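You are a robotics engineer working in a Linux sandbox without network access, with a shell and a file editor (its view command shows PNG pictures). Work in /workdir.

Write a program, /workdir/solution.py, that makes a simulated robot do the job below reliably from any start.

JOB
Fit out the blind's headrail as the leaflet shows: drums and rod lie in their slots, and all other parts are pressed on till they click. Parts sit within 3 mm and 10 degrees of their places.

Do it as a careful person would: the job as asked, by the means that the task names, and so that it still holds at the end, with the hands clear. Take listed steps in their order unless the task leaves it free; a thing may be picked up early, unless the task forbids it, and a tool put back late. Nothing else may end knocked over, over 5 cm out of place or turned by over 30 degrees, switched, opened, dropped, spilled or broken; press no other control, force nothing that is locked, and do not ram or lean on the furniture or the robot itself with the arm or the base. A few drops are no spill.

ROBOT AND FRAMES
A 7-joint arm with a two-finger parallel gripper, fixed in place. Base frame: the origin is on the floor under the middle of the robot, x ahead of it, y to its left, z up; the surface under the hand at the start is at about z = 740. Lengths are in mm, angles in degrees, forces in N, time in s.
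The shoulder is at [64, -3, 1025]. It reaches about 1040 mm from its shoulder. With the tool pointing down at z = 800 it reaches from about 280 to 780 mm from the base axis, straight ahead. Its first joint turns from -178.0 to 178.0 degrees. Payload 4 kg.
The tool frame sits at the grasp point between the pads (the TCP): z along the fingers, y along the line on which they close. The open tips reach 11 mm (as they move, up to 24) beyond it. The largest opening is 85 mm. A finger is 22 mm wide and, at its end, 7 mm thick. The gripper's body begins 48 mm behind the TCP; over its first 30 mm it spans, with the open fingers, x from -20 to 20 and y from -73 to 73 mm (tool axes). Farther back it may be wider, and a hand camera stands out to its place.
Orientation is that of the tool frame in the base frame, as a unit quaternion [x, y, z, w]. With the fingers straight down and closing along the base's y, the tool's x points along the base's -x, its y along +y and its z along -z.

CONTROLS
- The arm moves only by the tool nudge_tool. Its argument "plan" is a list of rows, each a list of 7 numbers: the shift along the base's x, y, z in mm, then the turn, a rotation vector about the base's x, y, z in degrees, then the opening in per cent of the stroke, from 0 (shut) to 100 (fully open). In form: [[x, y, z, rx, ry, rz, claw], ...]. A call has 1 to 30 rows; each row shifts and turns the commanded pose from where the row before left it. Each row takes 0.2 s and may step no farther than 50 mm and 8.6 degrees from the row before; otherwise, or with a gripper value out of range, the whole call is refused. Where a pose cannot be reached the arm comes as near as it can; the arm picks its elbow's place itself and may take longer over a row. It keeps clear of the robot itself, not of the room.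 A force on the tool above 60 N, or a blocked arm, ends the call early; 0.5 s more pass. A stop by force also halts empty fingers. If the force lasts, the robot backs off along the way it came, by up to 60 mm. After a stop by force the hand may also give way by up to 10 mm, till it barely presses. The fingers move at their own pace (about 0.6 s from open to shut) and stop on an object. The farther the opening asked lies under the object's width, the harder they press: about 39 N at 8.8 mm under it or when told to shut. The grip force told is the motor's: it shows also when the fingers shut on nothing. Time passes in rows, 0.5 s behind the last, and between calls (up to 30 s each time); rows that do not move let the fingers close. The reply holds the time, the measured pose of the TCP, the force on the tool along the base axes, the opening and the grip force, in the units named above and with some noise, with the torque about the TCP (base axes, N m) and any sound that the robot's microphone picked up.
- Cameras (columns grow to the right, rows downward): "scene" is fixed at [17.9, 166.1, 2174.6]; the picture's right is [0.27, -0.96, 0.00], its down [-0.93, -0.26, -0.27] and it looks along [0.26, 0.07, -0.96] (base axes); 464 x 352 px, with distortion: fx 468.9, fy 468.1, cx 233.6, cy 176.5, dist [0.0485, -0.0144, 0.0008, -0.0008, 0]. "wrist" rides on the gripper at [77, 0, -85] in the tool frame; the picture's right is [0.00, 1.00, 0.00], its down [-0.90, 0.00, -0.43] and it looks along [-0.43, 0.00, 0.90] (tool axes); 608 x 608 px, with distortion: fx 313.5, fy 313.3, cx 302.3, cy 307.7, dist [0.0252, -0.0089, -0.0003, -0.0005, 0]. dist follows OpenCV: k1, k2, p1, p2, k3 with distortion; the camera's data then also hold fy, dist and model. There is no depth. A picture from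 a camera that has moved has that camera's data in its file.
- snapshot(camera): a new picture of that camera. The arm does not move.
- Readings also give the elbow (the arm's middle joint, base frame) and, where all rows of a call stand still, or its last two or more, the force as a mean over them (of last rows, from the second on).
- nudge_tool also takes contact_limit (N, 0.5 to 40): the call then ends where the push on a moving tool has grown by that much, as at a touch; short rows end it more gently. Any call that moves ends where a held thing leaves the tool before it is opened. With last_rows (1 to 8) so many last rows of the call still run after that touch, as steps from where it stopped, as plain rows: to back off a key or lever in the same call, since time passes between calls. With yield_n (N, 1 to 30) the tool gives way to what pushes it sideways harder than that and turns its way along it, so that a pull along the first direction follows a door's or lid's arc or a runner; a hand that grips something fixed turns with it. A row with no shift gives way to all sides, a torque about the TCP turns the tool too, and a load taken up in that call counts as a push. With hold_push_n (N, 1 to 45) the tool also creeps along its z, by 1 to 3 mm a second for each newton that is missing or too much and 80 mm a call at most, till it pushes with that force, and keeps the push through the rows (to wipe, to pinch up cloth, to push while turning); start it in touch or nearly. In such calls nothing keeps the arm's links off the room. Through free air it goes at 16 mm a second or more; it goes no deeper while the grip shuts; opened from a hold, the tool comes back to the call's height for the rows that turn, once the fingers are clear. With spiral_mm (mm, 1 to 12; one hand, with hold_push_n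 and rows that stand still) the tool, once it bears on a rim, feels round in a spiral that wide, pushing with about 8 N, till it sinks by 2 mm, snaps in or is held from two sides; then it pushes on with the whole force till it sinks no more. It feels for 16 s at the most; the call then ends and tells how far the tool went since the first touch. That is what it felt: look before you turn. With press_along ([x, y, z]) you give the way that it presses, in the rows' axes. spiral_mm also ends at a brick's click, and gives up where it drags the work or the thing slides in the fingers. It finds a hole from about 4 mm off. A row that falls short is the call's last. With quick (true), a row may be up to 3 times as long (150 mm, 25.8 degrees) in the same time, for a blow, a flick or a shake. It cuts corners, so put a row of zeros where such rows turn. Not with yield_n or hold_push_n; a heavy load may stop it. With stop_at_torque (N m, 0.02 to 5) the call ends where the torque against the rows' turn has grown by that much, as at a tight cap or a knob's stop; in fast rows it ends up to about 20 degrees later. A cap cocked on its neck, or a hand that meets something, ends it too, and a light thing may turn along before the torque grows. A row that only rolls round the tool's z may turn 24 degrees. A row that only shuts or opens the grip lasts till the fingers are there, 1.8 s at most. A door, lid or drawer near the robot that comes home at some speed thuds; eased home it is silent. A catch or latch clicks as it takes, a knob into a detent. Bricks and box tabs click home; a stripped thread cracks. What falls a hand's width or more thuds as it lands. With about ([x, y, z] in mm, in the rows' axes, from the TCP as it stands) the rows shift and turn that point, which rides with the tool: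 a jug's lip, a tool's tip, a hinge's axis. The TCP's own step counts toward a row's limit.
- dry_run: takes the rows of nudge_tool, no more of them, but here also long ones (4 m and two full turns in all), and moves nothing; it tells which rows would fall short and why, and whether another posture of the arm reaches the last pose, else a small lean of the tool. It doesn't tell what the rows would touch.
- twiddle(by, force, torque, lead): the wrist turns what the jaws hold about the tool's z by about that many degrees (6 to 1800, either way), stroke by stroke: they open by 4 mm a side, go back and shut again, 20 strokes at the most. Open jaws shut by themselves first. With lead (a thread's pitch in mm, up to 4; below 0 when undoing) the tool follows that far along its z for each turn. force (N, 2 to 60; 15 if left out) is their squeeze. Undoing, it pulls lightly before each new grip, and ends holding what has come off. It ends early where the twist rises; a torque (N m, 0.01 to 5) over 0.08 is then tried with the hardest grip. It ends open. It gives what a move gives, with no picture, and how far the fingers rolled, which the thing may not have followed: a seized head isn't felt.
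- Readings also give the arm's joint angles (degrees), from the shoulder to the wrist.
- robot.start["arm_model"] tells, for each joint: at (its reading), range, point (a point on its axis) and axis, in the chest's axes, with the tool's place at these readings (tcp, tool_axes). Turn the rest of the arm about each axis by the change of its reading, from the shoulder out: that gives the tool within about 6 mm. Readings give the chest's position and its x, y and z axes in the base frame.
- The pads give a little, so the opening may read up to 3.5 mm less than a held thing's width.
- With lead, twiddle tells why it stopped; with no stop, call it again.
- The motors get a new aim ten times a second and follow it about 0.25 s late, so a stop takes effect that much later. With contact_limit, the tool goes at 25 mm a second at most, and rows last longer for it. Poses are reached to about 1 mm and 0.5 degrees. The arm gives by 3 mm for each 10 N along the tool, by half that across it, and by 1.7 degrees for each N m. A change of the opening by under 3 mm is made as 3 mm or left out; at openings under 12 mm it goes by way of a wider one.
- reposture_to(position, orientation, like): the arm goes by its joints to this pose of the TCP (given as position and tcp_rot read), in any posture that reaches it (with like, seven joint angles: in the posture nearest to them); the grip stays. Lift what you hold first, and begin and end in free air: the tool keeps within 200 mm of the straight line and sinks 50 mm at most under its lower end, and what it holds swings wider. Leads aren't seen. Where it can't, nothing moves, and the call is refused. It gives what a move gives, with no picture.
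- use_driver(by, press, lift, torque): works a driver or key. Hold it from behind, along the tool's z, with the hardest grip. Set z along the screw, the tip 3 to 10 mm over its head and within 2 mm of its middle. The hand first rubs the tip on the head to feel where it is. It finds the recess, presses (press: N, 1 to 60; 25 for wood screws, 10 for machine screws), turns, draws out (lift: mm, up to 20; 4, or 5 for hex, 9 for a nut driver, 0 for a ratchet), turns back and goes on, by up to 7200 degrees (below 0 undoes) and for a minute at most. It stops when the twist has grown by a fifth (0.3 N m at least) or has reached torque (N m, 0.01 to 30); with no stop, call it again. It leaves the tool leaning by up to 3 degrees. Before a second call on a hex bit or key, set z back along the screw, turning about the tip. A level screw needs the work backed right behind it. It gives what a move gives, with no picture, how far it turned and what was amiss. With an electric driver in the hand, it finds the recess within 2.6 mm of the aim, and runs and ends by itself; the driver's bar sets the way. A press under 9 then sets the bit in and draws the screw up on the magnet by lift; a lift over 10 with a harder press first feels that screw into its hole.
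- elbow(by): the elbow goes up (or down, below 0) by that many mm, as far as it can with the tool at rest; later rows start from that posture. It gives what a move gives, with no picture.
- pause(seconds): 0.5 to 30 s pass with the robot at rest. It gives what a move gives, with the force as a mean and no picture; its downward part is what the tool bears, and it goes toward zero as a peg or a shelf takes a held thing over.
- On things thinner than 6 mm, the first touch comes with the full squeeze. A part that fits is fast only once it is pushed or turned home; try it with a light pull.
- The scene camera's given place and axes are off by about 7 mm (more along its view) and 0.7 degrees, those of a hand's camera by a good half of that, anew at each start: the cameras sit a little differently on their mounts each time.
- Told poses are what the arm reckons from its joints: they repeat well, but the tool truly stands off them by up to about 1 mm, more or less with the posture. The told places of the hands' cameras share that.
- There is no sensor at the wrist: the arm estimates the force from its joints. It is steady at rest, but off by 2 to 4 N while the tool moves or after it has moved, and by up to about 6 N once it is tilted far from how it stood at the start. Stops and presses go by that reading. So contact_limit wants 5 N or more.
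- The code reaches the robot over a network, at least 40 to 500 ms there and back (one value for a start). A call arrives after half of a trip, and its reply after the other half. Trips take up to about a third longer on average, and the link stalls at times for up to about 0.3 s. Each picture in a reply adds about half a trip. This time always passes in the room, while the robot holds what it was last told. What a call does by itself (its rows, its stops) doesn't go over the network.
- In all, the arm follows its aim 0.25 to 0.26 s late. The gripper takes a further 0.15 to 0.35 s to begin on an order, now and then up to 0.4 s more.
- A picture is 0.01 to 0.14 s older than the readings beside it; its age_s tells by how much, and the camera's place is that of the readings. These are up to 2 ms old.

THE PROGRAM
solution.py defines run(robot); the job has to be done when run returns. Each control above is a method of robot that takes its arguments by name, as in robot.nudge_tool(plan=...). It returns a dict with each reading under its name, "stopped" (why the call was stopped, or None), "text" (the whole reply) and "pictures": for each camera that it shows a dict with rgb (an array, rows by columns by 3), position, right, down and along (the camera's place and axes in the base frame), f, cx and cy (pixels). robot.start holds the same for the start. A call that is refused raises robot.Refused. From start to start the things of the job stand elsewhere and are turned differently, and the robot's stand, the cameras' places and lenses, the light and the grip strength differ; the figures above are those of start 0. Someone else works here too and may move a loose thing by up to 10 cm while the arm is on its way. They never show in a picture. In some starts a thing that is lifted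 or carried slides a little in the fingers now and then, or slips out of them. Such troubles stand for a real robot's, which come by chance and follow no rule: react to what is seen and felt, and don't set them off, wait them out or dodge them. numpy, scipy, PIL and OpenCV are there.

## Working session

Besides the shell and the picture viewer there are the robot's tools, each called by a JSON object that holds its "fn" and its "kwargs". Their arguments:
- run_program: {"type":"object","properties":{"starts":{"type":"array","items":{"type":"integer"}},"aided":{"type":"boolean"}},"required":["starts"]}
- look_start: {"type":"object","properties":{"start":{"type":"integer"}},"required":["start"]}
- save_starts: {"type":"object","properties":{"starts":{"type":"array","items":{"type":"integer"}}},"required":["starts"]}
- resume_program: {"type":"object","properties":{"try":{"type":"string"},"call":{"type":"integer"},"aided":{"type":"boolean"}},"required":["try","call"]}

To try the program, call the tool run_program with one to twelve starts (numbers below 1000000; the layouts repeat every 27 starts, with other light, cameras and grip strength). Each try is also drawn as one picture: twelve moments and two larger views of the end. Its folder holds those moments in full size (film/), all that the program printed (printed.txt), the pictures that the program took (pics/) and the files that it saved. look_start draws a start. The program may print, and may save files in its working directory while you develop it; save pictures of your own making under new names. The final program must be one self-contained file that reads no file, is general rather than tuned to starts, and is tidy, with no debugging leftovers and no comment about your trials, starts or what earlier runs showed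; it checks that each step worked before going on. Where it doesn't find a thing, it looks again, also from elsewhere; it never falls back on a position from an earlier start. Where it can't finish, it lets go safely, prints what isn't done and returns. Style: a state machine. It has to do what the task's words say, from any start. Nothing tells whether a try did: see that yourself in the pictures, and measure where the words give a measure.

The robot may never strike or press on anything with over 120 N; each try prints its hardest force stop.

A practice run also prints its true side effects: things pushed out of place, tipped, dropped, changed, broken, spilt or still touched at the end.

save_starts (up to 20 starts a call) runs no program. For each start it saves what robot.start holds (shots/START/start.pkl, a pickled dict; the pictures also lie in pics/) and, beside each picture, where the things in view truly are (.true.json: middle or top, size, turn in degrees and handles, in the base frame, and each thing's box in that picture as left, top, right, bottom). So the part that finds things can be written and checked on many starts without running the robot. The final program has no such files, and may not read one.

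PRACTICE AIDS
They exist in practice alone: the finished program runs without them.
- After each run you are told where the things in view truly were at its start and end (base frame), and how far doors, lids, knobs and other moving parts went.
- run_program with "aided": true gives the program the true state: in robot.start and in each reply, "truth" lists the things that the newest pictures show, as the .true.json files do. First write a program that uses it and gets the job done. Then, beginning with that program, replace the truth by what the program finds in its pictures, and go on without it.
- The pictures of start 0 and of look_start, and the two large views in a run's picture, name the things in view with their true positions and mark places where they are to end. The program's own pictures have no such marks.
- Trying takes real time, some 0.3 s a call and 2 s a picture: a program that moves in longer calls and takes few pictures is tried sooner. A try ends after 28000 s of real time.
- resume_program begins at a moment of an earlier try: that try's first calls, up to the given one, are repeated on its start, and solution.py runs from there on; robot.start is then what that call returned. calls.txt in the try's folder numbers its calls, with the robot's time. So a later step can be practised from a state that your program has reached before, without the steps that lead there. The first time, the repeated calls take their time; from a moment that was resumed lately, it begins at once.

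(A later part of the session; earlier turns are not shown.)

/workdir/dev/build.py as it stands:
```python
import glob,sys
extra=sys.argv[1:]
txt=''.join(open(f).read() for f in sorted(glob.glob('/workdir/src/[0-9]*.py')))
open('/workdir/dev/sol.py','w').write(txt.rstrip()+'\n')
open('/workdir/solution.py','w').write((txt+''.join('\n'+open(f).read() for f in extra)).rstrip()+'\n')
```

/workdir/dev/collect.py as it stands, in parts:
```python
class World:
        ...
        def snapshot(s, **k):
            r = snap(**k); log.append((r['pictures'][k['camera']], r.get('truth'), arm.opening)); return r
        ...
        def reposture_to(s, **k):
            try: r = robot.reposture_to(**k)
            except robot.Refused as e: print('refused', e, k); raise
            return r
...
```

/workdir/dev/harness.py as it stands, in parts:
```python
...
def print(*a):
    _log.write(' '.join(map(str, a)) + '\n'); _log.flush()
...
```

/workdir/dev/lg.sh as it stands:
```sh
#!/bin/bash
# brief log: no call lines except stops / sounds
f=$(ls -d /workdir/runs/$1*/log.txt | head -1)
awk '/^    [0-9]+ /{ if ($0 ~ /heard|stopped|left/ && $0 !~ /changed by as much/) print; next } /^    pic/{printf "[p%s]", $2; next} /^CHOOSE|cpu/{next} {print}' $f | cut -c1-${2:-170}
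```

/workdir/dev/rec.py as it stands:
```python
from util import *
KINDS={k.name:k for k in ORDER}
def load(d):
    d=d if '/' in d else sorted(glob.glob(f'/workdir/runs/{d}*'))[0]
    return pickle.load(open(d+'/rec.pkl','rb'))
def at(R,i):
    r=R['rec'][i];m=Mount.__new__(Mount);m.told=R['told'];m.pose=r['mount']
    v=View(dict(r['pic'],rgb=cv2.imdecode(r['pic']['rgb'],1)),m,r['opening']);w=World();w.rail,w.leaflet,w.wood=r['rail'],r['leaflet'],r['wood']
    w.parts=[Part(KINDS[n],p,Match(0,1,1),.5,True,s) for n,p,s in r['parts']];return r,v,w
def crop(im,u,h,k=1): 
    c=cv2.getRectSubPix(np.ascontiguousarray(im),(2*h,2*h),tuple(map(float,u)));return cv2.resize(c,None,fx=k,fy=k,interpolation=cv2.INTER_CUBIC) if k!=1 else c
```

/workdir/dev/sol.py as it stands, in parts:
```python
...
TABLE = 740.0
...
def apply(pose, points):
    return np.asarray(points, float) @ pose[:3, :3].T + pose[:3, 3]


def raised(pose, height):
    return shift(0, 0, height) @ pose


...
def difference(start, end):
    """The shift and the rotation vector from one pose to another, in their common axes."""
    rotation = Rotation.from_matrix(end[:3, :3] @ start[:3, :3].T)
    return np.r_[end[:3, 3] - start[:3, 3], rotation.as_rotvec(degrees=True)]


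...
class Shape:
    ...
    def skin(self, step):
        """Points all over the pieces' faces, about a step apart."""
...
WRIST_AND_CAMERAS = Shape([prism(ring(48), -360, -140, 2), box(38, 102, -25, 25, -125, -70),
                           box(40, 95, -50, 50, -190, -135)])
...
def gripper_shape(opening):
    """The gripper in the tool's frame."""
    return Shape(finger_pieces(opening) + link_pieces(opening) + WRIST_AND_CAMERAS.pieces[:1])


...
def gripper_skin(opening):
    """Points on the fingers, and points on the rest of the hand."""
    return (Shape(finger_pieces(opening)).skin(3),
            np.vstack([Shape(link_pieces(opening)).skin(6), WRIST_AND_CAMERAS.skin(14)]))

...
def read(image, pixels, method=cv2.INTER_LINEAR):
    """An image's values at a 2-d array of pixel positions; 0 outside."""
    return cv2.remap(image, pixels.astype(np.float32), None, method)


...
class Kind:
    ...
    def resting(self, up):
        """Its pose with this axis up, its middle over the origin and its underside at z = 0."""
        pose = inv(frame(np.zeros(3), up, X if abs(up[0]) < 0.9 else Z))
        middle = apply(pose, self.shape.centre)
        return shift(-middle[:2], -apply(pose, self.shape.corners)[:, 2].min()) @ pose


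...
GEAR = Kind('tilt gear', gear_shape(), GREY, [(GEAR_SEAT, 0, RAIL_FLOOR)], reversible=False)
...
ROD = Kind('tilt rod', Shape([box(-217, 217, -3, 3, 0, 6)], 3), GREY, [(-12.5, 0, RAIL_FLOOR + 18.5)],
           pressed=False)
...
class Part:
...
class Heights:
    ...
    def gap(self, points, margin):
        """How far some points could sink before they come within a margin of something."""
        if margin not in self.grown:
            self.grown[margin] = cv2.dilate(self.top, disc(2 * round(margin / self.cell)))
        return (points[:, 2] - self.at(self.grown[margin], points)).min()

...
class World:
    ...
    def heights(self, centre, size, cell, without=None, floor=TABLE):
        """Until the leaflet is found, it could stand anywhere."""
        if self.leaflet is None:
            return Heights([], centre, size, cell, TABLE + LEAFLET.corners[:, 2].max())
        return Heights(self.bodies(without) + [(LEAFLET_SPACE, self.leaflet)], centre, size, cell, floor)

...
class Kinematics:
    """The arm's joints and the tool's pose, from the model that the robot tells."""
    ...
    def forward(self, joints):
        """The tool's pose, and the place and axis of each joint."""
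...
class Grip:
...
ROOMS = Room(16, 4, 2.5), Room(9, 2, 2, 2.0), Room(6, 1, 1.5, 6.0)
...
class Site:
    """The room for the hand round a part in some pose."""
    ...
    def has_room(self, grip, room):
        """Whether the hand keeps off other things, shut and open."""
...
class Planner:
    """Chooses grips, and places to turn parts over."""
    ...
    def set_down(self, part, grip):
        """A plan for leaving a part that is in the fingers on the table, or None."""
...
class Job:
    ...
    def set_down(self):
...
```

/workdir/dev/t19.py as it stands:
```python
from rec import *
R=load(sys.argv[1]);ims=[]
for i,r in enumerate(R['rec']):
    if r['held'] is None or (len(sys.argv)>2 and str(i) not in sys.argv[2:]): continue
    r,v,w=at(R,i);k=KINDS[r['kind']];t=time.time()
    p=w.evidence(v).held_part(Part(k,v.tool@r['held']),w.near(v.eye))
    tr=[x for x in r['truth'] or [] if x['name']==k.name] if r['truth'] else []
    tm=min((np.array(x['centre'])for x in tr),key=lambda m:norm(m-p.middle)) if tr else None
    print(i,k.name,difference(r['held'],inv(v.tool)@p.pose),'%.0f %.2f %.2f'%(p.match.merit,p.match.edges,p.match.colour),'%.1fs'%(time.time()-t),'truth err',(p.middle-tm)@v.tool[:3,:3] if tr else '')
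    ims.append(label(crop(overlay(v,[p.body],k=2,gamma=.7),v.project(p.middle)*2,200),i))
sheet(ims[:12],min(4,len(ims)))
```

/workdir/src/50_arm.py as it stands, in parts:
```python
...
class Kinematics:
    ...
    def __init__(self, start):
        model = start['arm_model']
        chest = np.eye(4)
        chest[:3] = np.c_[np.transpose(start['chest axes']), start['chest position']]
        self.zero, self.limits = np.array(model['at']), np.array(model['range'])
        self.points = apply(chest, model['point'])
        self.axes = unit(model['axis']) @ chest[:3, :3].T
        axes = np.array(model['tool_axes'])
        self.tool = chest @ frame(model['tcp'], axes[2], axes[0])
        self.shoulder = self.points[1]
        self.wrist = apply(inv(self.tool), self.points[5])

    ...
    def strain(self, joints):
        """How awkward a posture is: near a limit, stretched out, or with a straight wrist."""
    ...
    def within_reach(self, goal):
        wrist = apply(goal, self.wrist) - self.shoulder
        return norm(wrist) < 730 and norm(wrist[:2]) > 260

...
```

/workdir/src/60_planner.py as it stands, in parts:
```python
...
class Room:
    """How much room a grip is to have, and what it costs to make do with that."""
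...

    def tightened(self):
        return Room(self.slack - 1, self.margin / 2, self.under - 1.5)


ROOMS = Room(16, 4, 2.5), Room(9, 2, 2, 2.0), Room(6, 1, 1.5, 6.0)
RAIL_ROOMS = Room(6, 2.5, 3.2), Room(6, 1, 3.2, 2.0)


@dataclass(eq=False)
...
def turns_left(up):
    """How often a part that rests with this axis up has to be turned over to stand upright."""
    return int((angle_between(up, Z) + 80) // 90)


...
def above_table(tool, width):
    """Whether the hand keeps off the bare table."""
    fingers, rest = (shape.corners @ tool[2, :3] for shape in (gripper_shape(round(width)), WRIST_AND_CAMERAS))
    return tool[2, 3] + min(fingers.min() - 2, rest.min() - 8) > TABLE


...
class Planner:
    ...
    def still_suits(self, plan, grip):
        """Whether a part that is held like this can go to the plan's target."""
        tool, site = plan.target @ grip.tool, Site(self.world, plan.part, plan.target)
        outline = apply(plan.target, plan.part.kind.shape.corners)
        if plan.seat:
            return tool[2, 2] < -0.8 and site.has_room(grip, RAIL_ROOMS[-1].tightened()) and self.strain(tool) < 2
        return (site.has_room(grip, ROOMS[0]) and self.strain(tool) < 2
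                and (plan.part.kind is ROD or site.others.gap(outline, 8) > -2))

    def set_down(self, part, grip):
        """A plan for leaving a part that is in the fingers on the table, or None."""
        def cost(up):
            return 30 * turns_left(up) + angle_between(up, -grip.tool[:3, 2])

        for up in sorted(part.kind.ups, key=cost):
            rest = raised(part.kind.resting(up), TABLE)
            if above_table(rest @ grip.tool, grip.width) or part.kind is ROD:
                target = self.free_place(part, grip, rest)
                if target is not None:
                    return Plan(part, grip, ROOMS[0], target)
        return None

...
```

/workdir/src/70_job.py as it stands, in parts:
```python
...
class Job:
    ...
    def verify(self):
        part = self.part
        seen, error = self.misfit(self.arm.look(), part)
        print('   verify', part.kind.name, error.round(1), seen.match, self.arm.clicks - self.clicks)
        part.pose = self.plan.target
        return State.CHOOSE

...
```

View /workdir/runs/014_start0/film.png

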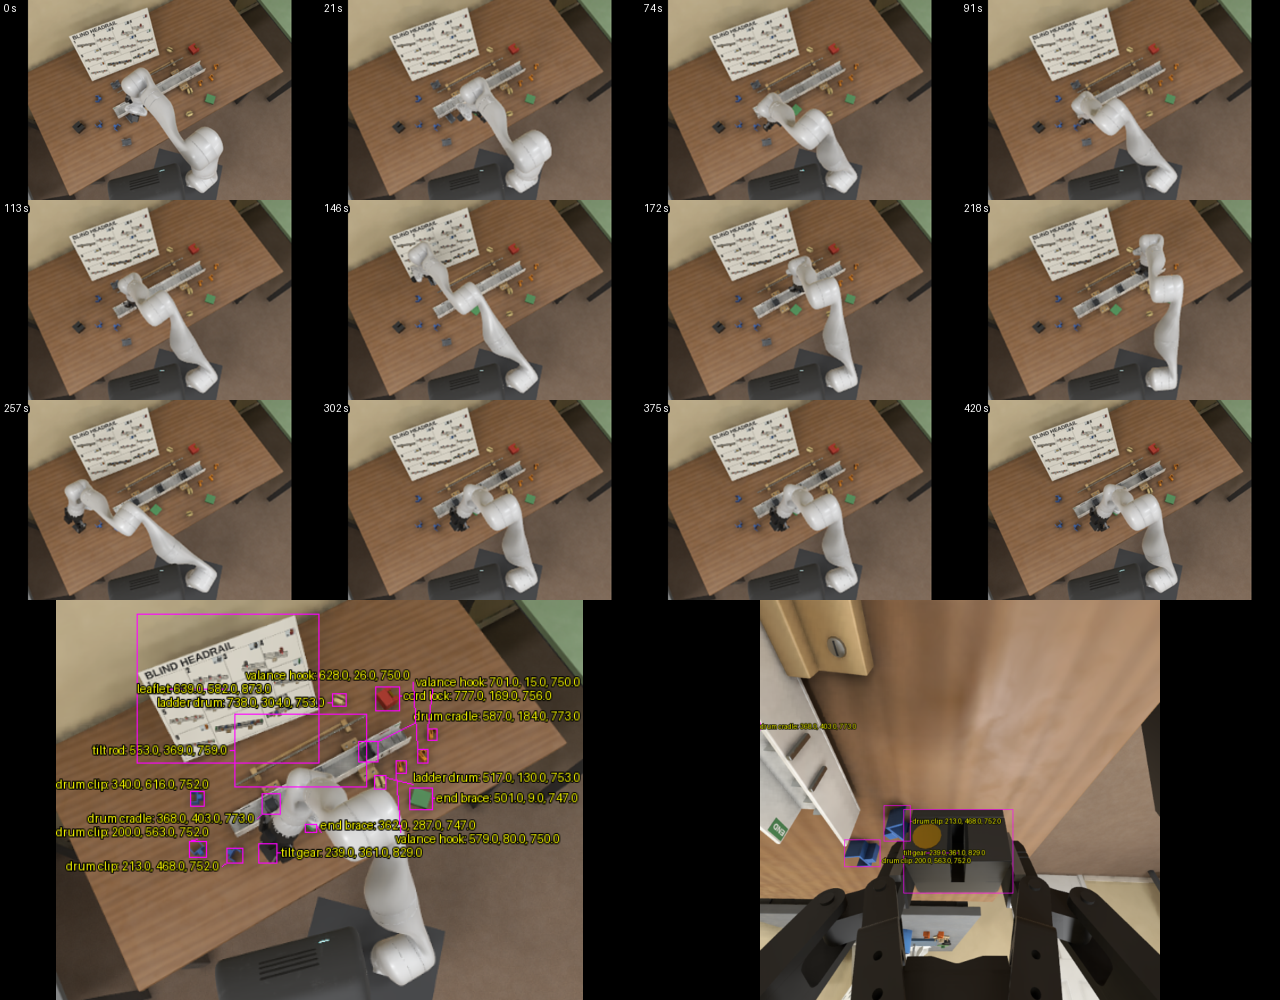

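```bash
cd /workdir; grep -n -B6 -m1 "cannot get" runs/014_start0/log.txt | cut -c1-150; tail -n +125 runs/014_start0/calls.txt | head -20; cat > dev/lab2.py <<'EOF'

def run(robot):
    np.set_printoptions(precision=0, suppress=True, linewidth=200)
    s = robot.start
    K = Kinematics(s)
    j = np.array(s['joint angles']); print('at', j)
    def go(q):
        T, P, _ = K.forward(np.array(q, float))
        try:
            r = robot.reposture_to(position=T[:3, 3].tolist(), orientation=Rotation.from_matrix(T[:3, :3]).as_quat().tolist(), like=[float(x) for x in q])
            print('ok ', np.array(q), T[:3, 3], 'wrist', P[5], '->', np.array(r['joint angles']), r['t']); return True
        except robot.Refused as e:
            print('REF', np.array(q), T[:3, 3], 'wrist', P[5])
    T = K.forward(np.array([105.3, 34.6, 0.0, 116.6, -106.7, -52.7, 4.2]))[0]
    print(robot.dry_run(plan=[[*map(float, difference(K.forward(j)[0], T)), 0]])['text'])
    go([103.0, 34.8, -0.6, 113.8, -101.9, -46.6, -1.1])
    go([90, 35, 0, 111, -97, -40, -6])
    go([90, 34.8, -0.6, 113.8, -101.9, -46.6, -1.1])
    go([90, 34.6, 0.0, 116.6, -106.7, -52.7, 4.2])
    for a in (95, 100, 105, 110, 115, 120): go([a, 34.6, 0.0, 116.6, -106.7, -52.7, 4.2])
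    go([90, 34.6, 0.0, 116.6, -106.7, -52.7, 4.2])
    go([80, 25, 0.0, 100, -50, -10, 0])
    go([70, 20, 0.0, 90, 0, 60, 0])
    for a in (90, 100, 110, 120, 130, 140): go([a, 20, 0.0, 90, 0, 60, 0])
    robot.snapshot(camera='scene')
EOF
python3 dev/build.py dev/lab2.py
```

```text
192-    REFUSED reposture_to it found no way there; nothing moved [176.0 466.3 897.0] [105.3 34.6 0.0 116.6 -106.7 -52.7 4.2] from [91.0 36.4 -0.2 93.
193-    133 repo -> [111.9 633.9 914.7] F[0.9 0.7 -0.8] o49.3 
194-    REFUSED reposture_to it found no way there; nothing moved [176.0 466.3 897.0] [105.3 34.6 0.0 116.6 -106.7 -52.7 4.2] from [97.2 35.5 -1.6 104
195-    135 repo -> [144.6 556.6 897.3] F[-0.6 1.8 -0.8] o49.3 
196-    REFUSED reposture_to it found no way there; nothing moved [176.0 466.3 897.0] [105.3 34.6 0.0 116.6 -106.7 -52.7 4.2] from [100.7 35.0 -1.3 11
197-    REFUSED reposture_to it found no way there; nothing moved [161.3 512.8 894.8] [103.0 34.8 -0.6 113.8 -101.9 -46.6 -1.1] from [100.7 35.0 -1.3 
198:tilt gear: the hand cannot get to where it is to go
125 268.6 s nudge_tool
126 269.6 s nudge_tool
127 271.3 s nudge_tool
128 273.0 s reposture_to
129 275.8 s reposture_to
130 278.6 s reposture_to
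131 280.8 s reposture_to
132 282.3 s reposture_to
133 283.3 s nudge_tool
134 283.4 s snapshot
135 286.4 s reposture_to
136 288.2 s reposture_to
137 290.9 s reposture_to
138 292.2 s reposture_to
139 292.2 s snapshot
140 294.8 s nudge_tool
141 294.8 s snapshot
142 297.3 s nudge_tool
143 297.4 s snapshot
144 299.8 s nudge_tool
```

{"fn": "resume_program", "kwargs": {"try": "014_start0", "call": 132}}

```text
start 0: the program ran to its end; ended at 300 s after 21 calls; force stops 0; side effects: blind tilter is still touched; picture: runs/015_start0/film.png
truly, at the start (base frame, mm): ladder drum middle [387.0, 103.0, 753.0], turned -54.0 degrees; ladder drum middle [517.0, 130.0, 753.0], turned -147.0 degrees; ladder drum middle [738.0, 304.0, 753.0], turned 81.0 degrees; tilt rod middle [553.0, 369.0, 759.0], turned -45.0 degrees; drum cradle middle [280.0, 409.0, 755.0], turned -34.0 degrees; drum cradle middle [147.0, 392.0, 755.0], turned -155.0 degrees; drum cradle middle [444.0, 547.0, 755.0], turned -136.0 degrees; tilt gear middle [159.0, 664.0, 755.0], turned 150.0 degrees; cord lock middle [777.0, 169.0, 756.0], turned 140.0 degrees; drum clip middle [200.0, 563.0, 752.0], turned -122.0 degrees; drum clip middle [213.0, 468.0, 752.0], turned 74.0 degrees; drum clip middle [340.0, 616.0, 752.0], turned -71.0 degrees; end brace middle [501.0, 9.0, 747.0], turned -5.0 degrees; end brace middle [362.0, 287.0, 747.0], turned 64.0 degrees; valance hook middle [579.0, 80.0, 750.0], turned 173.0 degrees; valance hook middle [701.0, 15.0, 750.0], turned 161.0 degrees
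truly, at the end (base frame, mm): ladder drum middle [387.0, 103.0, 753.0], turned -54.0 degrees; ladder drum middle [517.0, 130.0, 753.0], turned -147.0 degrees; ladder drum middle [738.0, 304.0, 753.0], turned 81.0 degrees; tilt rod middle [553.0, 369.0, 759.0], turned -45.0 degrees; drum cradle middle [368.0, 403.0, 773.0], turned -45.0 degrees; drum cradle middle [587.0, 184.0, 773.0], turned 135.0 degrees; drum cradle middle [477.0, 293.0, 773.0], turned 135.0 degrees; tilt gear middle [59.0, 496.0, 999.0], turned -91.0 degrees; cord lock middle [777.0, 169.0, 756.0], turned 140.0 degrees; drum clip middle [200.0, 563.0, 752.0], turned -122.0 degrees; drum clip middle [213.0, 468.0, 752.0], turned 74.0 degrees; drum clip middle [340.0, 616.0, 752.0], turned -71.0 degrees; end brace middle [501.0, 9.0, 747.0], turned -5.0 degrees; end brace middle [362.0, 287.0, 747.0], turned 64.0 degrees; valance hook middle [579.0, 80.0, 750.0], turned 173.0 degrees; valance hook middle [701.0, 15.0, 750.0], turned 161.0 degrees
at [101.  35.  -1. 111. -98. -40.  -6.]
every row is in reach
REF [ 103.   35.   -1.  114. -102.  -47.   -1.] [161. 513. 895.] wrist [ -35.  393. 1102.]
ok  [ 90  35   0 111 -97 -40  -6] [256. 530. 899.] wrist [  59.  417. 1109.] -> [ 89.  35.  -1. 111. -97. -41.  -6.] 283.6
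ok  [  90.   35.   -1.  114. -102.  -47.   -1.] [274. 477. 895.] wrist [  56.  404. 1102.] -> [  90.   35.   -1.  114. -101.  -46.   -2.] 284.8
ok  [  90.   35.    0.  117. -107.  -53.    4.] [295. 419. 897.] wrist [  59.  391. 1096.] -> [  90.   35.   -1.  116. -107.  -53.    4.] 285.8
ok  [  95.   35.    0.  117. -107.  -53.    4.] [258. 438. 897.] wrist [  25.  389. 1096.] -> [  94.   35.   -1.  116. -106.  -53.    4.] 286.9
ok  [ 100.   35.    0.  117. -107.  -53.    4.] [219. 453. 897.] wrist [  -9.  384. 1096.] -> [  99.   35.   -1.  116. -106.  -53.    4.] 287.9
REF [ 105.   35.    0.  117. -107.  -53.    4.] [178. 466. 897.] wrist [ -42.  377. 1096.]
REF [ 110.   35.    0.  117. -107.  -53.    4.] [137. 474. 897.] wrist [ -74.  367. 1096.]
REF [ 115.   35.    0.  117. -107.  -53.    4.] [ 96. 479. 897.] wrist [-106.  354. 1096.]
REF [ 120.   35.    0.  117. -107.  -53.    4.] [ 54. 480. 897.] wrist [-136.  338. 1096.]
ok  [  90.   35.    0.  117. -107.  -53.    4.] [295. 419. 897.] wrist [  59.  391. 1096.] -> [  91.   34.    2.  117. -107.  -52.    4.] 289.3
ok  [ 80.  25.   0. 100. -50. -10.   0.] [ 222.  687. 1079.] wrist [ 135.  429. 1226.] -> [ 80.  25.  -1. 100. -51. -10.   1.] 293.3
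ok  [70. 20.  0. 90.  0. 60.  0.] [ 227.  464. 1008.] wrist [ 209.  413. 1313.] -> [69. 20. -1. 90.  0. 60. -1.] 297.6
ok  [90. 20.  0. 90.  0. 60.  0.] [  59.  493. 1008.] wrist [  59.  439. 1313.] -> [89. 20. -2. 90.  1. 60. -1.] 299.3
REF [100.  20.   0.  90.   0.  60.   0.] [ -27.  485. 1008.] wrist [ -17.  433. 1313.]
REF [110.  20.   0.  90.   0.  60.   0.] [-110.  463. 1008.] wrist [ -91.  413. 1313.]
REF [120.  20.   0.  90.   0.  60.   0.] [-188.  426. 1008.] wrist [-161.  380. 1313.]
REF [130.  20.   0.  90.   0.  60.   0.] [-258.  377. 1008.] wrist [-223.  336. 1313.]
REF [140.  20.   0.  90.   0.  60.   0.] [-318.  316. 1008.] wrist [-277.  282. 1313.]
```

```bash
cd /workdir; python3 - <<'EOF'
p='src/50_arm.py';s=open(p).read()
s=s.replace('''        self.zero, self.limits = np.array(model['at']), np.array(model['range'])
''','''        self.zero, self.limits = np.array(model['at']), np.array(model['range'])
        self.limits[0] = -98, 98        # the robot's body stands behind the arm
''')
s=s.replace("return norm(wrist) < 730 and norm(wrist[:2]) > 260","return norm(wrist) < 730 and norm(wrist[:2]) > 260 and wrist[0] > -30")
open(p,'w').write(s)
EOF
python3 dev/build.py dev/harness.py; cd dev; cat > t20.py <<'EOF'
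from rec import *
R=load('014');r,v,w=at(R,29);K=Kinematics(R['start']);w.footings=[p.middle for p in w.parts];P=Planner(w,K)
g=Grip(inv(r['held']),49.3,0,True);plan=P.set_down(Part(GEAR,v.tool@r['held']),g)
print(plan.target,(plan.target@g.tool)[:3,2]);site=Site(w,plan.part,plan.target);tool=plan.target@g.tool
print(site.has_room(g,ROOMS[0]),P.strain(tool),site.others.gap(apply(plan.target,GEAR.shape.corners),8))
for up in GEAR.ups:
    rest=raised(GEAR.resting(up),TABLE);t=rest@g.tool
    f,c=(s.corners@t[2,:3]+t[2,3]-TABLE for s in (gripper_shape(49),WRIST_AND_CAMERAS));print(up,f.min(),c.min())
f,re=gripper_skin(65);print(site.others.gap(apply(tool,f),4),site.others.gap(apply(tool,re),6))
EOF
python3 t20.py
```

```text
[[  0.    -0.98   0.17 424.55]
 [  0.    -0.17  -0.98 215.94]
 [  1.     0.     0.   755.  ]
 [  0.     0.     0.     1.  ]] [-0.07  0.42 -0.91]
False 0.0 0.0
[1. 0. 0.] 2.1384296676998247 44.78522642107555
[0. 0. 1.] 7.652102632618039 40.504544584852965
[-0. -1. -0.] -43.46762838788095 -25.203654377506837
[-0. -0. -1.] -174.71806927485363 -174.71806927485363
[-1.  0.  0.] -341.02581206920627 -341.02581206920627
[ 0.  1. -0.] -43.677460638807474 -26.34494854519562
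5.276515669026708 34.66786013715898
```

```bash
cd /workdir; python3 - <<'EOF'
p='src/60_planner.py';s=open(p).read()
old=s[s.index("        tool, site = plan.target @ grip.tool, Site("):s.index("    def set_down(self")]
new='''        tool, part = plan.target @ grip.tool, plan.part
        if self.strain(tool) > 2:
            return False
        if plan.seat:
            return tool[2, 2] < -0.8 and Site(self.world, part, plan.target).has_room(grip, LEAST_ROOM)
        things = self.world.heights(tool[:3, 3], 800, 2, without=part, floor=TABLE - 20)
        hand = apply(tool, np.vstack(gripper_skin(round(grip.width + ROOMS[0].slack))))
        return (above_table(raised(tool, 1.5), grip.width) and things.gap(hand, 4) > 2 and
                (part.kind is ROD or things.gap(apply(plan.target, part.kind.shape.skin(6)), 6) > 0))

'''
s=s.replace(old,new)
s=s.replace('''
    def tightened(self):
        return Room(self.slack - 1, self.margin / 2, self.under - 1.5)
''','')
s=s.replace("RAIL_ROOMS = Room(6, 2.5, 3.2), Room(6, 1, 3.2, 2.0)\n","RAIL_ROOMS = Room(6, 2.5, 3.2), Room(6, 1, 3.2, 2.0)\nLEAST_ROOM = Room(5, 0.5, 1.2)\n")
s=s.replace("return 30 * turns_left(up) + angle","return 60 * turns_left(up) + angle")
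open(p,'w').write(s)
EOF
python3 dev/build.py dev/harness.py
```

```text
(no output)
```

{"fn": "run_program", "kwargs": {"starts": [0], "aided": true}}

```text
start 0: the program ran to its end; ended at 1724 s after 851 calls; force stops 0; side effects: blind end is still touched; picture: runs/016_start0/film.png
truly, at the start (base frame, mm): ladder drum middle [387.0, 103.0, 753.0], turned -54.0 degrees; ladder drum middle [517.0, 130.0, 753.0], turned -147.0 degrees; ladder drum middle [738.0, 304.0, 753.0], turned 81.0 degrees; tilt rod middle [553.0, 369.0, 759.0], turned -45.0 degrees; drum cradle middle [280.0, 409.0, 755.0], turned -34.0 degrees; drum cradle middle [147.0, 392.0, 755.0], turned -155.0 degrees; drum cradle middle [444.0, 547.0, 755.0], turned -136.0 degrees; tilt gear middle [159.0, 664.0, 755.0], turned 150.0 degrees; cord lock middle [777.0, 169.0, 756.0], turned 140.0 degrees; drum clip middle [200.0, 563.0, 752.0], turned -122.0 degrees; drum clip middle [213.0, 468.0, 752.0], turned 74.0 degrees; drum clip middle [340.0, 616.0, 752.0], turned -71.0 degrees; end brace middle [501.0, 9.0, 747.0], turned -5.0 degrees; end brace middle [362.0, 287.0, 747.0], turned 64.0 degrees; valance hook middle [579.0, 80.0, 750.0], turned 173.0 degrees; valance hook middle [701.0, 15.0, 750.0], turned 161.0 degrees
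truly, at the end (base frame, mm): tilt rod middle [468.0, 303.0, 779.0], turned 135.0 degrees; drum cradle middle [368.0, 403.0, 773.0], turned -45.0 degrees; drum cradle middle [587.0, 184.0, 773.0], turned 135.0 degrees; drum cradle middle [477.0, 293.0, 773.0], turned 135.0 degrees; tilt gear middle [320.0, 450.0, 781.0], turned -45.0 degrees; cord lock middle [636.0, 135.0, 781.0], turned -45.0 degrees; drum clip middle [587.0, 184.0, 792.0], turned 135.0 degrees; drum clip middle [367.0, 404.0, 792.0], turned 135.0 degrees; drum clip middle [477.0, 294.0, 792.0], turned -45.0 degrees; end brace middle [479.0, 56.0, 772.0], turned -81.0 degrees; end brace middle [287.0, 484.0, 782.0], turned 135.0 degrees; valance hook middle [579.0, 80.0, 750.0], turned 173.0 degrees
left 4 troubles 13 cpu 382
```

```bash
cd /workdir; sed -i "s/print('   verify', part.kind.name, error.round(1), seen.match, self.arm.clicks - self.clicks)/print('  verify', error.round(1), 'edges %.2f' % seen.match.edges, 'clicks', self.arm.clicks - self.clicks)/" src/70_job.py; dev/lg.sh 016 130 | sed 's/Match(merit.*//' | grep -v "^  rail\|^GRASP\|^CARRY\|^LINE_UP\|^INSERT\|^VERIFY\|^APPROACH" | sed 's/REFUSED.*/REFUSED/' | tail -n +22 | head -175
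```

```text
[p21]  track [0.1 -0.0 -0.5 0.0 -0.2 0.1] edges 0.74 colour 0.66
[p22]  track [-0.0 -0.0 -0.0 0.0 -0.1 -0.0] edges 0.73 colour 0.66
    105 [0.0 0.0 -2.0 0.0 0.0 0.0] c0 -> [586.7 184.6 791.2] F[-3.7 -1.4 19.6] o33.9  heard: snap
[p23]  rail [0.6 0.1 -0.0 -0.0 -0.0 -0.0]
   verify drum cradle [-0.1  0.3  1.9 -1.1 -0.1 -0.3] 
EXAMINE t=224 tilt gear (-222, 0, 18)
[p24]APPROACH t=228 tilt gear (-222, 0, 18)
[p25]  plan table axis [0.0 1.0 0.0] lean 25>65 tip [-9.0 0.0 16.0] w48.8 slack 16 flat edges 0.76
    REFUSED
    REFUSED
    REFUSED
[p26]  track [-0.1 -0.0 -0.0 0.4 0.2 -0.0] edges 0.72 colour 0.19
SET_DOWN t=269 tilt gear (-222, 0, 18)
[p27]EXAMINE t=280 tilt gear (-222, 0, 18)
[p28]APPROACH t=290 tilt gear (-222, 0, 18)
[p29]  plan seat axis [1.0 0.0 0.0] lean 0>0 tip [0.0 -0.0 11.4] w30.0 slack 16 flat edges 0.74
[p30]  track [-0.8 -0.0 -0.1 -0.2 0.1 -0.0] edges 0.69 colour 0.66
[p31]  track [-0.0 0.0 0.1 -0.0 0.0 0.0] edges 0.69 colour 0.67
    169 [0.0 0.0 -2.0 0.0 0.0 0.0] c0 -> [320.1 450.7 792.7] F[-2.7 -4.2 16.9] o29.9  heard: snap
[p32]  rail [0.9 0.2 -0.4 -0.0 -0.0 -0.0]
   verify tilt gear [-0.6 -1.4 -0.3 -0.9  0.3  0.1] 
EXAMINE t=350 cord lock (223.5, 0, 18)
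[p33]APPROACH t=353 cord lock (223.5, 0, 18)
[p34]  plan table axis [0.0 1.0 0.0] lean 15>15 tip [-11.3 0.0 25.4] w48.6 slack 16 flat edges 0.71
[p35]  track [-0.6 -0.0 1.3 -0.1 2.4 0.1] edges 0.67 colour 0.59
SET_DOWN t=380 cord lock (223.5, 0, 18)
[p36]EXAMINE t=393 cord lock (223.5, 0, 18)
[p37]APPROACH t=403 cord lock (223.5, 0, 18)
[p38]  plan table axis [0.0 1.0 0.0] lean 25>65 tip [-9.7 0.0 15.8] w48.6 slack 16 flat edges 0.66
    REFUSED
[p39]  track [-0.1 -0.1 0.5 -0.1 0.5 0.3] edges 0.64 colour 0.33
SET_DOWN t=434 cord lock (223.5, 0, 18)
[p40]EXAMINE t=451 cord lock (223.5, 0, 18)
[p41]APPROACH t=467 cord lock (223.5, 0, 18)
[p42]  plan seat axis [1.0 0.0 0.0] lean 0>0 tip [0.0 -0.0 11.2] w32.0 slack 16 flat edges 0.64
[p43]  track [-1.3 0.1 0.1 -0.2 -0.2 -0.2] edges 0.62 colour 0.51
[p44]  track [-0.7 -0.0 0.3 0.1 -0.4 -0.1] edges 0.62 colour 0.52
cord lock: it does not go in
RECOVER t=517 cord lock (223.5, 0, 18)
[p45]  track [0.2 0.0 -0.0 -0.0 0.2 0.1] edges 0.62 colour 0.52
[p46]  track [0.4 0.1 -0.2 -0.1 0.2 -0.0] edges 0.62 colour 0.51
[p47]  track [-0.6 -0.1 0.3 0.1 -0.3 -0.1] edges 0.60 colour 0.52
    260 [0.0 0.0 -2.0 0.0 0.0 0.0] c0 -> [636.0 135.8 792.4] F[-6.4 -4.2 20.5] o31.9  heard: snap
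[p48]  rail [0.2 -0.1 -0.2 -0.0 -0.0 -0.0]
   verify cord lock [ 1.2 -1.6 -0.5 -0.7 -0.2 -0.1] 
EXAMINE t=546 ladder drum (-155, 0, 26.2)
[p49]APPROACH t=550 ladder drum (-155, 0, 26.2)
[p50]  plan seat axis [-1.0 -0.0 0.0] lean 0>0 tip [0.0 -0.0 4.6] w38.0 slack 16 flat edges 0.71
[p51]  track [9.9 -0.1 -4.3 -0.1 46.9 0.1] edges 0.62 colour 0.86
[p52]  track [-10.3 -0.0 4.7 0.0 -46.4 0.2] edges 0.55 colour 0.87
[p53]  track [-0.0 -0.0 -0.1 0.1 -0.2 0.1] edges 0.62 colour 0.87
SET_DOWN t=587 ladder drum (-155, 0, 26.2)
[p54]EXAMINE t=601 ladder drum (-155, 0, 26.2)
[p55]APPROACH t=606 ladder drum (-155, 0, 26.2)
[p56]  plan seat axis [-1.0 -0.0 0.0] lean 0>0 tip [0.0 -0.0 7.6] w38.0 slack 16 flat edges 0.68
[p57]  track [10.9 0.6 6.8 0.0 49.1 0.1] edges 0.52 colour 0.45
[p58]  track [0.3 -0.2 -7.6 -0.0 10.8 -0.1] edges 0.35 colour 0.72
SET_DOWN t=632 ladder drum (-155, 0, 26.2)
[p59]EXAMINE t=646 ladder drum (-155, 0, 26.2)
[p60]APPROACH t=651 ladder drum (-155, 0, 26.2)
[p61]  plan table axis [0.0 -1.0 0.0] lean 0>0 tip [0.0 0.0 7.6] w27.0 slack 16 flat edges 0.80
[p62]  track [-1.0 -0.1 2.1 -0.1 2.4 -0.1] edges 0.68 colour 0.87
SET_DOWN t=678 ladder drum (-155, 0, 26.2)
[p63]APPROACH t=692 ladder drum (-155, 0, 26.2)
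[p64]  plan seat axis [1.0 0.0 0.0] lean 0>0 tip [0.0 -0.0 7.6] w38.0 slack 16 flat edges 0.66
[p65]  track [-0.7 -0.0 0.6 0.1 0.3 -0.1] edges 0.65 colour 0.88
[p66]  track [-1.3 0.0 -0.5 0.0 -5.6 -0.0] edges 0.50 colour 0.87
[p67]  track [1.3 0.1 0.3 -0.0 5.1 -0.0] edges 0.64 colour 0.87
[p68]  track [-0.1 0.0 0.3 -0.0 0.3 -0.0] edges 0.60 colour 0.88
[p69]  rail [0.4 0.2 -0.7 -0.0 0.0 -0.0]
   verify ladder drum [-0.2  0.7  1.8 -1.3 -0.3 -0. ] 
EXAMINE t=738 ladder drum (0, 0, 26.2)
[p70]APPROACH t=742 ladder drum (0, 0, 26.2)
[p71]  plan table axis [0.0 1.0 0.0] lean 15>15 tip [2.0 0.0 4.6] w27.0 slack 16 flat edges 0.81
    REFUSED
    REFUSED
    REFUSED
[p72]  track [-0.3 0.0 -0.3 -0.7 0.3 0.3] edges 0.72 colour 0.81
SET_DOWN t=782 ladder drum (0, 0, 26.2)
[p73]EXAMINE t=796 ladder drum (0, 0, 26.2)
[p74]APPROACH t=806 ladder drum (0, 0, 26.2)
[p75]  plan seat axis [1.0 0.0 0.0] lean 0>0 tip [0.0 -0.0 4.6] w38.0 slack 16 flat edges 0.62
[p76]  track [-1.1 -0.2 0.7 0.1 0.1 -0.0] edges 0.63 colour 0.87
[p77]  track [0.2 0.0 -0.4 -0.0 -0.2 0.1] edges 0.60 colour 0.87
[p78]  rail [-0.2 -0.0 -0.2 -0.0 -0.0 0.0]
   verify ladder drum [ 0.3  0.   1.6 -2.8 -0.   0.1] 
[p79]  plan table axis [-1.0 0.0 0.0] lean 0>45 tip [0.0 -5.5 20.6] w38.0 slack 16 flat edges 0.76
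    REFUSED
    REFUSED
[p80]  track [-0.9 -0.1 19.3 0.0 90.6 0.1] edges 0.84 colour 0.87
[p81]  track [0.0 -0.0 -0.0 0.1 -0.0 0.1] edges 0.85 colour 0.87
SET_DOWN t=890 ladder drum (155, 0, 26.2)
[p82]EXAMINE t=906 ladder drum (155, 0, 26.2)
[p83]APPROACH t=918 ladder drum (155, 0, 26.2)
[p84]  plan seat axis [1.0 0.0 0.0] lean 0>0 tip [0.0 -0.0 4.6] w38.0 slack 16 flat edges 0.70
[p85]  track [-2.5 -0.0 1.2 -0.0 -3.7 -0.0] edges 0.44 colour 0.84
[p86]  track [-1.3 -0.2 2.9 0.1 1.6 -0.1] edges 0.46 colour 0.83
[p87]  track [1.2 0.1 -1.0 0.0 0.8 0.1] edges 0.52 colour 0.82
[p88]  rail [0.7 0.4 -0.1 -0.0 -0.0 0.0]
   verify ladder drum [ 0.6  2.1 -0.2  5.4 -0.5  0.4] 
EXAMINE t=962 tilt rod (-12.5, 0, 36.5)
[p89][p90][p91]APPROACH t=969 tilt rod (-12.5, 0, 36.5)
[p92]  plan seat axis [0.0 1.0 0.0] lean 0>0 tip [22.0 0.0 -1.4] w6.0 slack 16 flat edges 0.81
[p93]  track [-0.0 -0.1 0.4 -0.0 -0.0 -0.2] edges 0.82 colour -0.23
[p94]  track [0.1 -0.0 1.8 -0.0 1.8 -0.0] edges 0.86 colour -0.28
[p95]  track [-0.0 -0.0 0.0 0.0 -0.2 0.0] edges 0.89 colour -0.21
[p96]  rail [-0.4 -0.0 -0.2 -0.0 0.0 -0.0]
   verify tilt rod [ 0.5 -0.1 -0.7 -0.  -1.3 -0.1] 
EXAMINE t=1020 drum clip (-155, 0, 35.3)
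[p97]APPROACH t=1025 drum clip (-155, 0, 35.3)
[p98]  plan table axis [0.0 1.0 0.0] lean 30>60 tip [-5.0 0.0 32.1] w11.8 slack 16 flat edges 0.88
    REFUSED
[p99]  track [-0.6 0.2 1.6 0.1 1.1 0.0] edges 0.83 colour 0.48
SET_DOWN t=1063 drum clip (-155, 0, 35.3)
[p100]EXAMINE t=1076 drum clip (-155, 0, 35.3)
[p101]APPROACH t=1087 drum clip (-155, 0, 35.3)
[p102]  plan seat axis [0.0 1.0 0.0] lean 0>0 tip [-0.0 0.0 22.1] w11.8 slack 16 flat edges 0.87
[p103]  track [-0.5 0.1 0.3 -0.0 -0.4 -0.1] edges 0.78 colour 0.65
[p104]  track [1.0 -0.0 0.3 0.0 3.2 -0.0] edges 0.83 colour 0.67
[p105]  track [0.1 -0.0 -0.1 0.0 0.1 -0.0] edges 0.82 colour 0.66
    562 [0.0 0.0 -2.0 0.0 0.0 0.0] c0 -> [365.7 405.4 821.1] F[-1.1 -1.8 16.2] o11.9  heard: snap
[p106]  rail [0.1 0.5 0.2 -0.0 -0.0 -0.0]
   verify drum clip [-0.9  0.3  0.8 -0.5  0.4  0. ] 
EXAMINE t=1147 drum clip (0, 0, 35.3)
[p107]APPROACH t=1152 drum clip (0, 0, 35.3)
[p108]  plan table axis [0.0 1.0 0.0] lean 25>65 tip [-4.9 0.0 12.1] w33.7 slack 16 flat edges 0.86
[p109]  track [-1.7 0.0 0.9 -0.1 -0.2 -0.3] edges 0.85 colour 0.78
SET_DOWN t=1180 drum clip (0, 0, 35.3)
[p110]EXAMINE t=1192 drum clip (0, 0, 35.3)
[p111]APPROACH t=1201 drum clip (0, 0, 35.3)
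[p112]  plan seat axis [0.0 1.0 0.0] lean 0>0 tip [-0.0 0.0 22.1] w11.8 slack 16 flat edges 0.82
[p113]  track [0.6 0.1 0.6 -0.1 2.9 -0.1] edges 0.86 colour 0.66
[p114]  track [0.1 0.0 -0.1 0.0 0.2 -0.0] edges 0.85 colour 0.65
    617 [0.0 0.0 -2.0 0.0 0.0 0.0] c0 -> [475.9 296.2 821.3] F[-0.9 -2.5 15.4] o11.9  heard: snap
[p115]  rail [-0.1 0.5 -0.2 -0.0 -0.0 0.0]
   verify drum clip [-0.7  0.3  1.2 -0.5  0.4 -0.4] 
EXAMINE t=1253 drum clip (155, 0, 35.3)
[p116]APPROACH t=1259 drum clip (155, 0, 35.3)
[p117]  plan table axis [0.0 1.0 0.0] lean 25>65 tip [-4.9 0.0 12.1] w33.7 slack 16 flat edges 0.86
[p118]  track [-1.1 -0.0 0.8 0.1 0.1 -0.0] edges 0.89 colour 0.75
SET_DOWN t=1294 drum clip (155, 0, 35.3)
[p119]EXAMINE t=1306 drum clip (155, 0, 35.3)
[p120]APPROACH t=1317 drum clip (155, 0, 35.3)
[p121]  plan seat axis [0.0 -1.0 0.0] lean 0>0 tip [-0.0 0.0 22.1] w11.8 slack 16 flat edges 0.80
[p122]  track [0.7 -0.3 0.5 0.1 2.6 0.0] edges 0.88 colour 0.67
[p123]  track [0.3 0.0 -0.2 0.1 0.4 0.1] edges 0.85 colour 0.66
[p124]  track [-0.1 -0.0 0.1 0.1 -0.1 0.1] edges 0.84 colour 0.66
    676 [0.0 0.0 -2.0 0.0 0.0 0.0] c0 -> [588.1 183.9 821.6] F[-2.5 -0.8 16.1] o11.9  heard: snap
[p125]  rail [0.5 -0.1 0.3 -0.0 -0.0 -0.0]
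   verify drum clip [-0.3  0.2  0.7  0.  -0.7  0.2] 
EXAMINE t=1362 end brace (-269, 0, 18)
[p126]APPROACH t=1366 end brace (-269, 0, 18)
[p127]  plan table axis [0.0 1.0 0.0] lean 20>70 tip [3.6 0.0 13.3] w49.6 slack 16 flat edges 0.92
[p128]  track [-0.7 0.1 0.9 -0.0 0.5 -0.3] edges 0.88 colour 0.95
SET_DOWN t=1411 end brace (-269, 0, 18)
[p129]EXAMINE t=1422 end brace (-269, 0, 18)
[p130]APPROACH t=1432 end brace (-269, 0, 18)
[p131]  plan seat axis [1.0 0.0 0.0] lean 0>0 tip [0.0 0.0 20.6] w14.0 slack 16 flat edges 0.89
[p132]  track [-0.6 -0.1 0.4 -0.1 0.4 0.1] edges 0.80 colour 0.78
[p133]  track [0.1 0.0 -0.1 -0.0 -0.0 0.1] edges 0.78 colour 0.79
    735 [0.0 0.0 -2.0 0.0 0.0 0.0] c0 -> [286.7 484.4 802.1] F[-1.1 -5.7 17.1] o13.9  heard: snap
[p134]  rail [0.7 0.3 -0.2 0.0 -0.0 0.0]
   verify end brace [-0.8 -0.4  0.2  0.2  0.4 -0.1] 
EXAMINE t=1499 end brace (269, 0, 18)
[p135]APPROACH t=1503 end brace (269, 0, 18)
[p136]  plan table axis [0.0 1.0 0.0] lean 25>65 tip [-0.9 0.0 11.4] w49.6 slack 16 flat edges 0.83
[p137]  track [-0.3 -0.0 0.6 -0.0 0.1 -0.4] edges 0.84 colour 0.89
SET_DOWN t=1535 end brace (269, 0, 18)
[p138]EXAMINE t=1547 end brace (269, 0, 18)
[p139]APPROACH t=1558 end brace (269, 0, 18)
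[p140]  plan seat axis [1.0 0.0 0.0] lean 0>0 tip [0.0 0.0 22.1] w14.0 slack 16 flat edges 0.92
[p141]  track [-0.9 -0.1 0.1 0.1 -0.1 -0.2] edges 0.83 colour 0.78
[p142]  track [10.7 0.3 -9.0 -0.5 24.0 -0.1] edges 0.64 colour 0.73
end brace: it has moved in the fingers
RECOVER t=1600 end brace (269, 0, 18)
```

View /workdir/runs/016_start0/film.png

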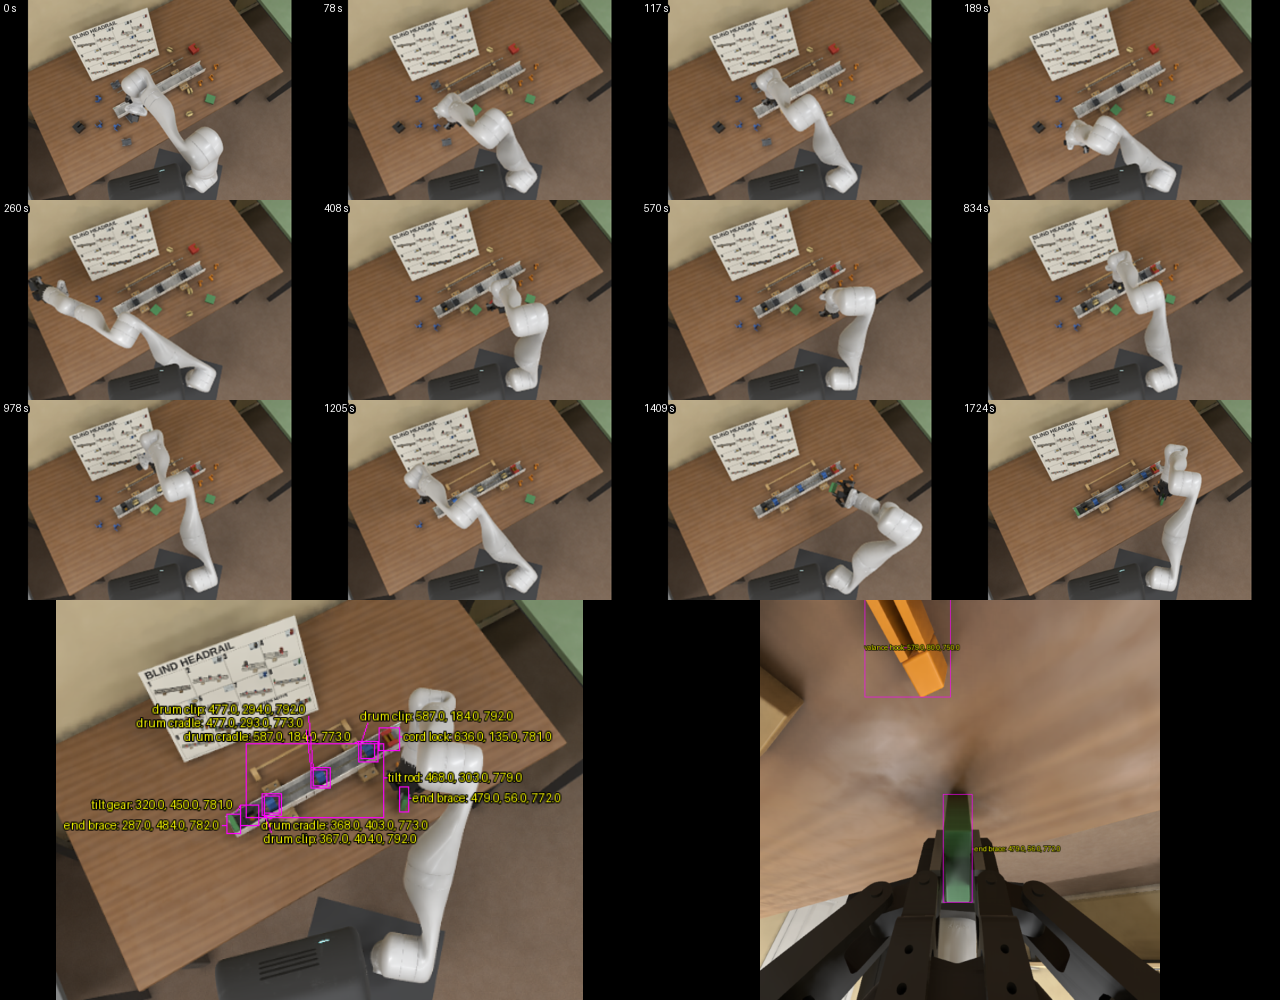

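```bash
cd /workdir/dev; sed -i "s/'truth err',(p.middle-tm)@v.tool\[:3,:3\] if tr else '')/'truth err',(p.middle-tm)@v.tool[:3,:3] if tr else '','tilt',[x['tilt'] for x in tr if norm(np.array(x['centre'])-tm)<1],'%.0f'%angle_between(p.up,Z))/; s/crop(overlay(v,\[p.body\],k=2,gamma=.7),v.project(p.middle)\*2,200)/np.hstack([crop(overlay(v,b,k=2,gamma=.7),v.project(p.middle)*2,130) for b in ([],[p.body])])/; s/min(4,len(ims))/min(3,len(ims))/" t19.py; python3 t19.py 016 51 52 57 58 66 80 85 141 142 143 146 44
```

```text
44 cord lock [-0.67 -0.04  0.32  0.06 -0.41 -0.12] 496 0.62 0.52 1.0s truth err [-0.84  0.04  0.11] tilt [0] 1
51 ladder drum [ 9.87 -0.09 -4.28 -0.06 46.9   0.06] 320 0.62 0.86 0.8s truth err [ 0.04 -1.09  0.06] tilt [0] 47
52 ladder drum [-10.25  -0.02   4.74   0.02 -46.41   0.18] 277 0.55 0.87 0.7s truth err [-0.07 -1.14  0.4 ] tilt [2] 2
57 ladder drum [10.9   0.6   6.85  0.04 49.11  0.15] 342 0.52 0.45 0.8s truth err [ 1.13 -0.14 11.5 ] tilt [0] 49
58 ladder drum [ 0.31 -0.15 -7.62 -0.01 10.8  -0.11] 283 0.35 0.72 0.7s truth err [-0.07  0.5   5.89] tilt [4] 56
66 ladder drum [-1.27  0.05 -0.52  0.03 -5.57 -0.05] 332 0.50 0.87 0.7s truth err [-0.26 -0.37  0.51] tilt [0] 6
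80 ladder drum [-0.88 -0.1  19.34  0.02 90.61  0.11] 553 0.84 0.87 0.7s truth err [-0.99  0.26  0.25] tilt [0] 0
85 ladder drum [-2.47 -0.05  1.2  -0.03 -3.66 -0.01] 299 0.44 0.84 0.7s truth err [-0.53 -0.02  1.65] tilt [0] 4
141 end brace [-0.94 -0.12  0.1   0.09 -0.14 -0.18] 233 0.83 0.78 0.4s truth err [-0.19 -0.06  0.56] tilt [0] 1
142 end brace [10.72  0.29 -8.97 -0.52 24.01 -0.15] 254 0.64 0.73 0.4s truth err [ 1.04 -0.19 -6.98] tilt [0] 24
143 end brace [-0.01  0.22  0.01 -0.36  0.02 -0.07] 252 0.68 0.72 0.4s truth err [ 0.75 -0.51 -6.55] tilt [0] 24
146 end brace [-0.2   0.27  0.45 -0.35 -0.03  0.2 ] 239 0.58 0.67 0.4s truth err [ 0.39 -0.17 -6.27] tilt [24] 0
```

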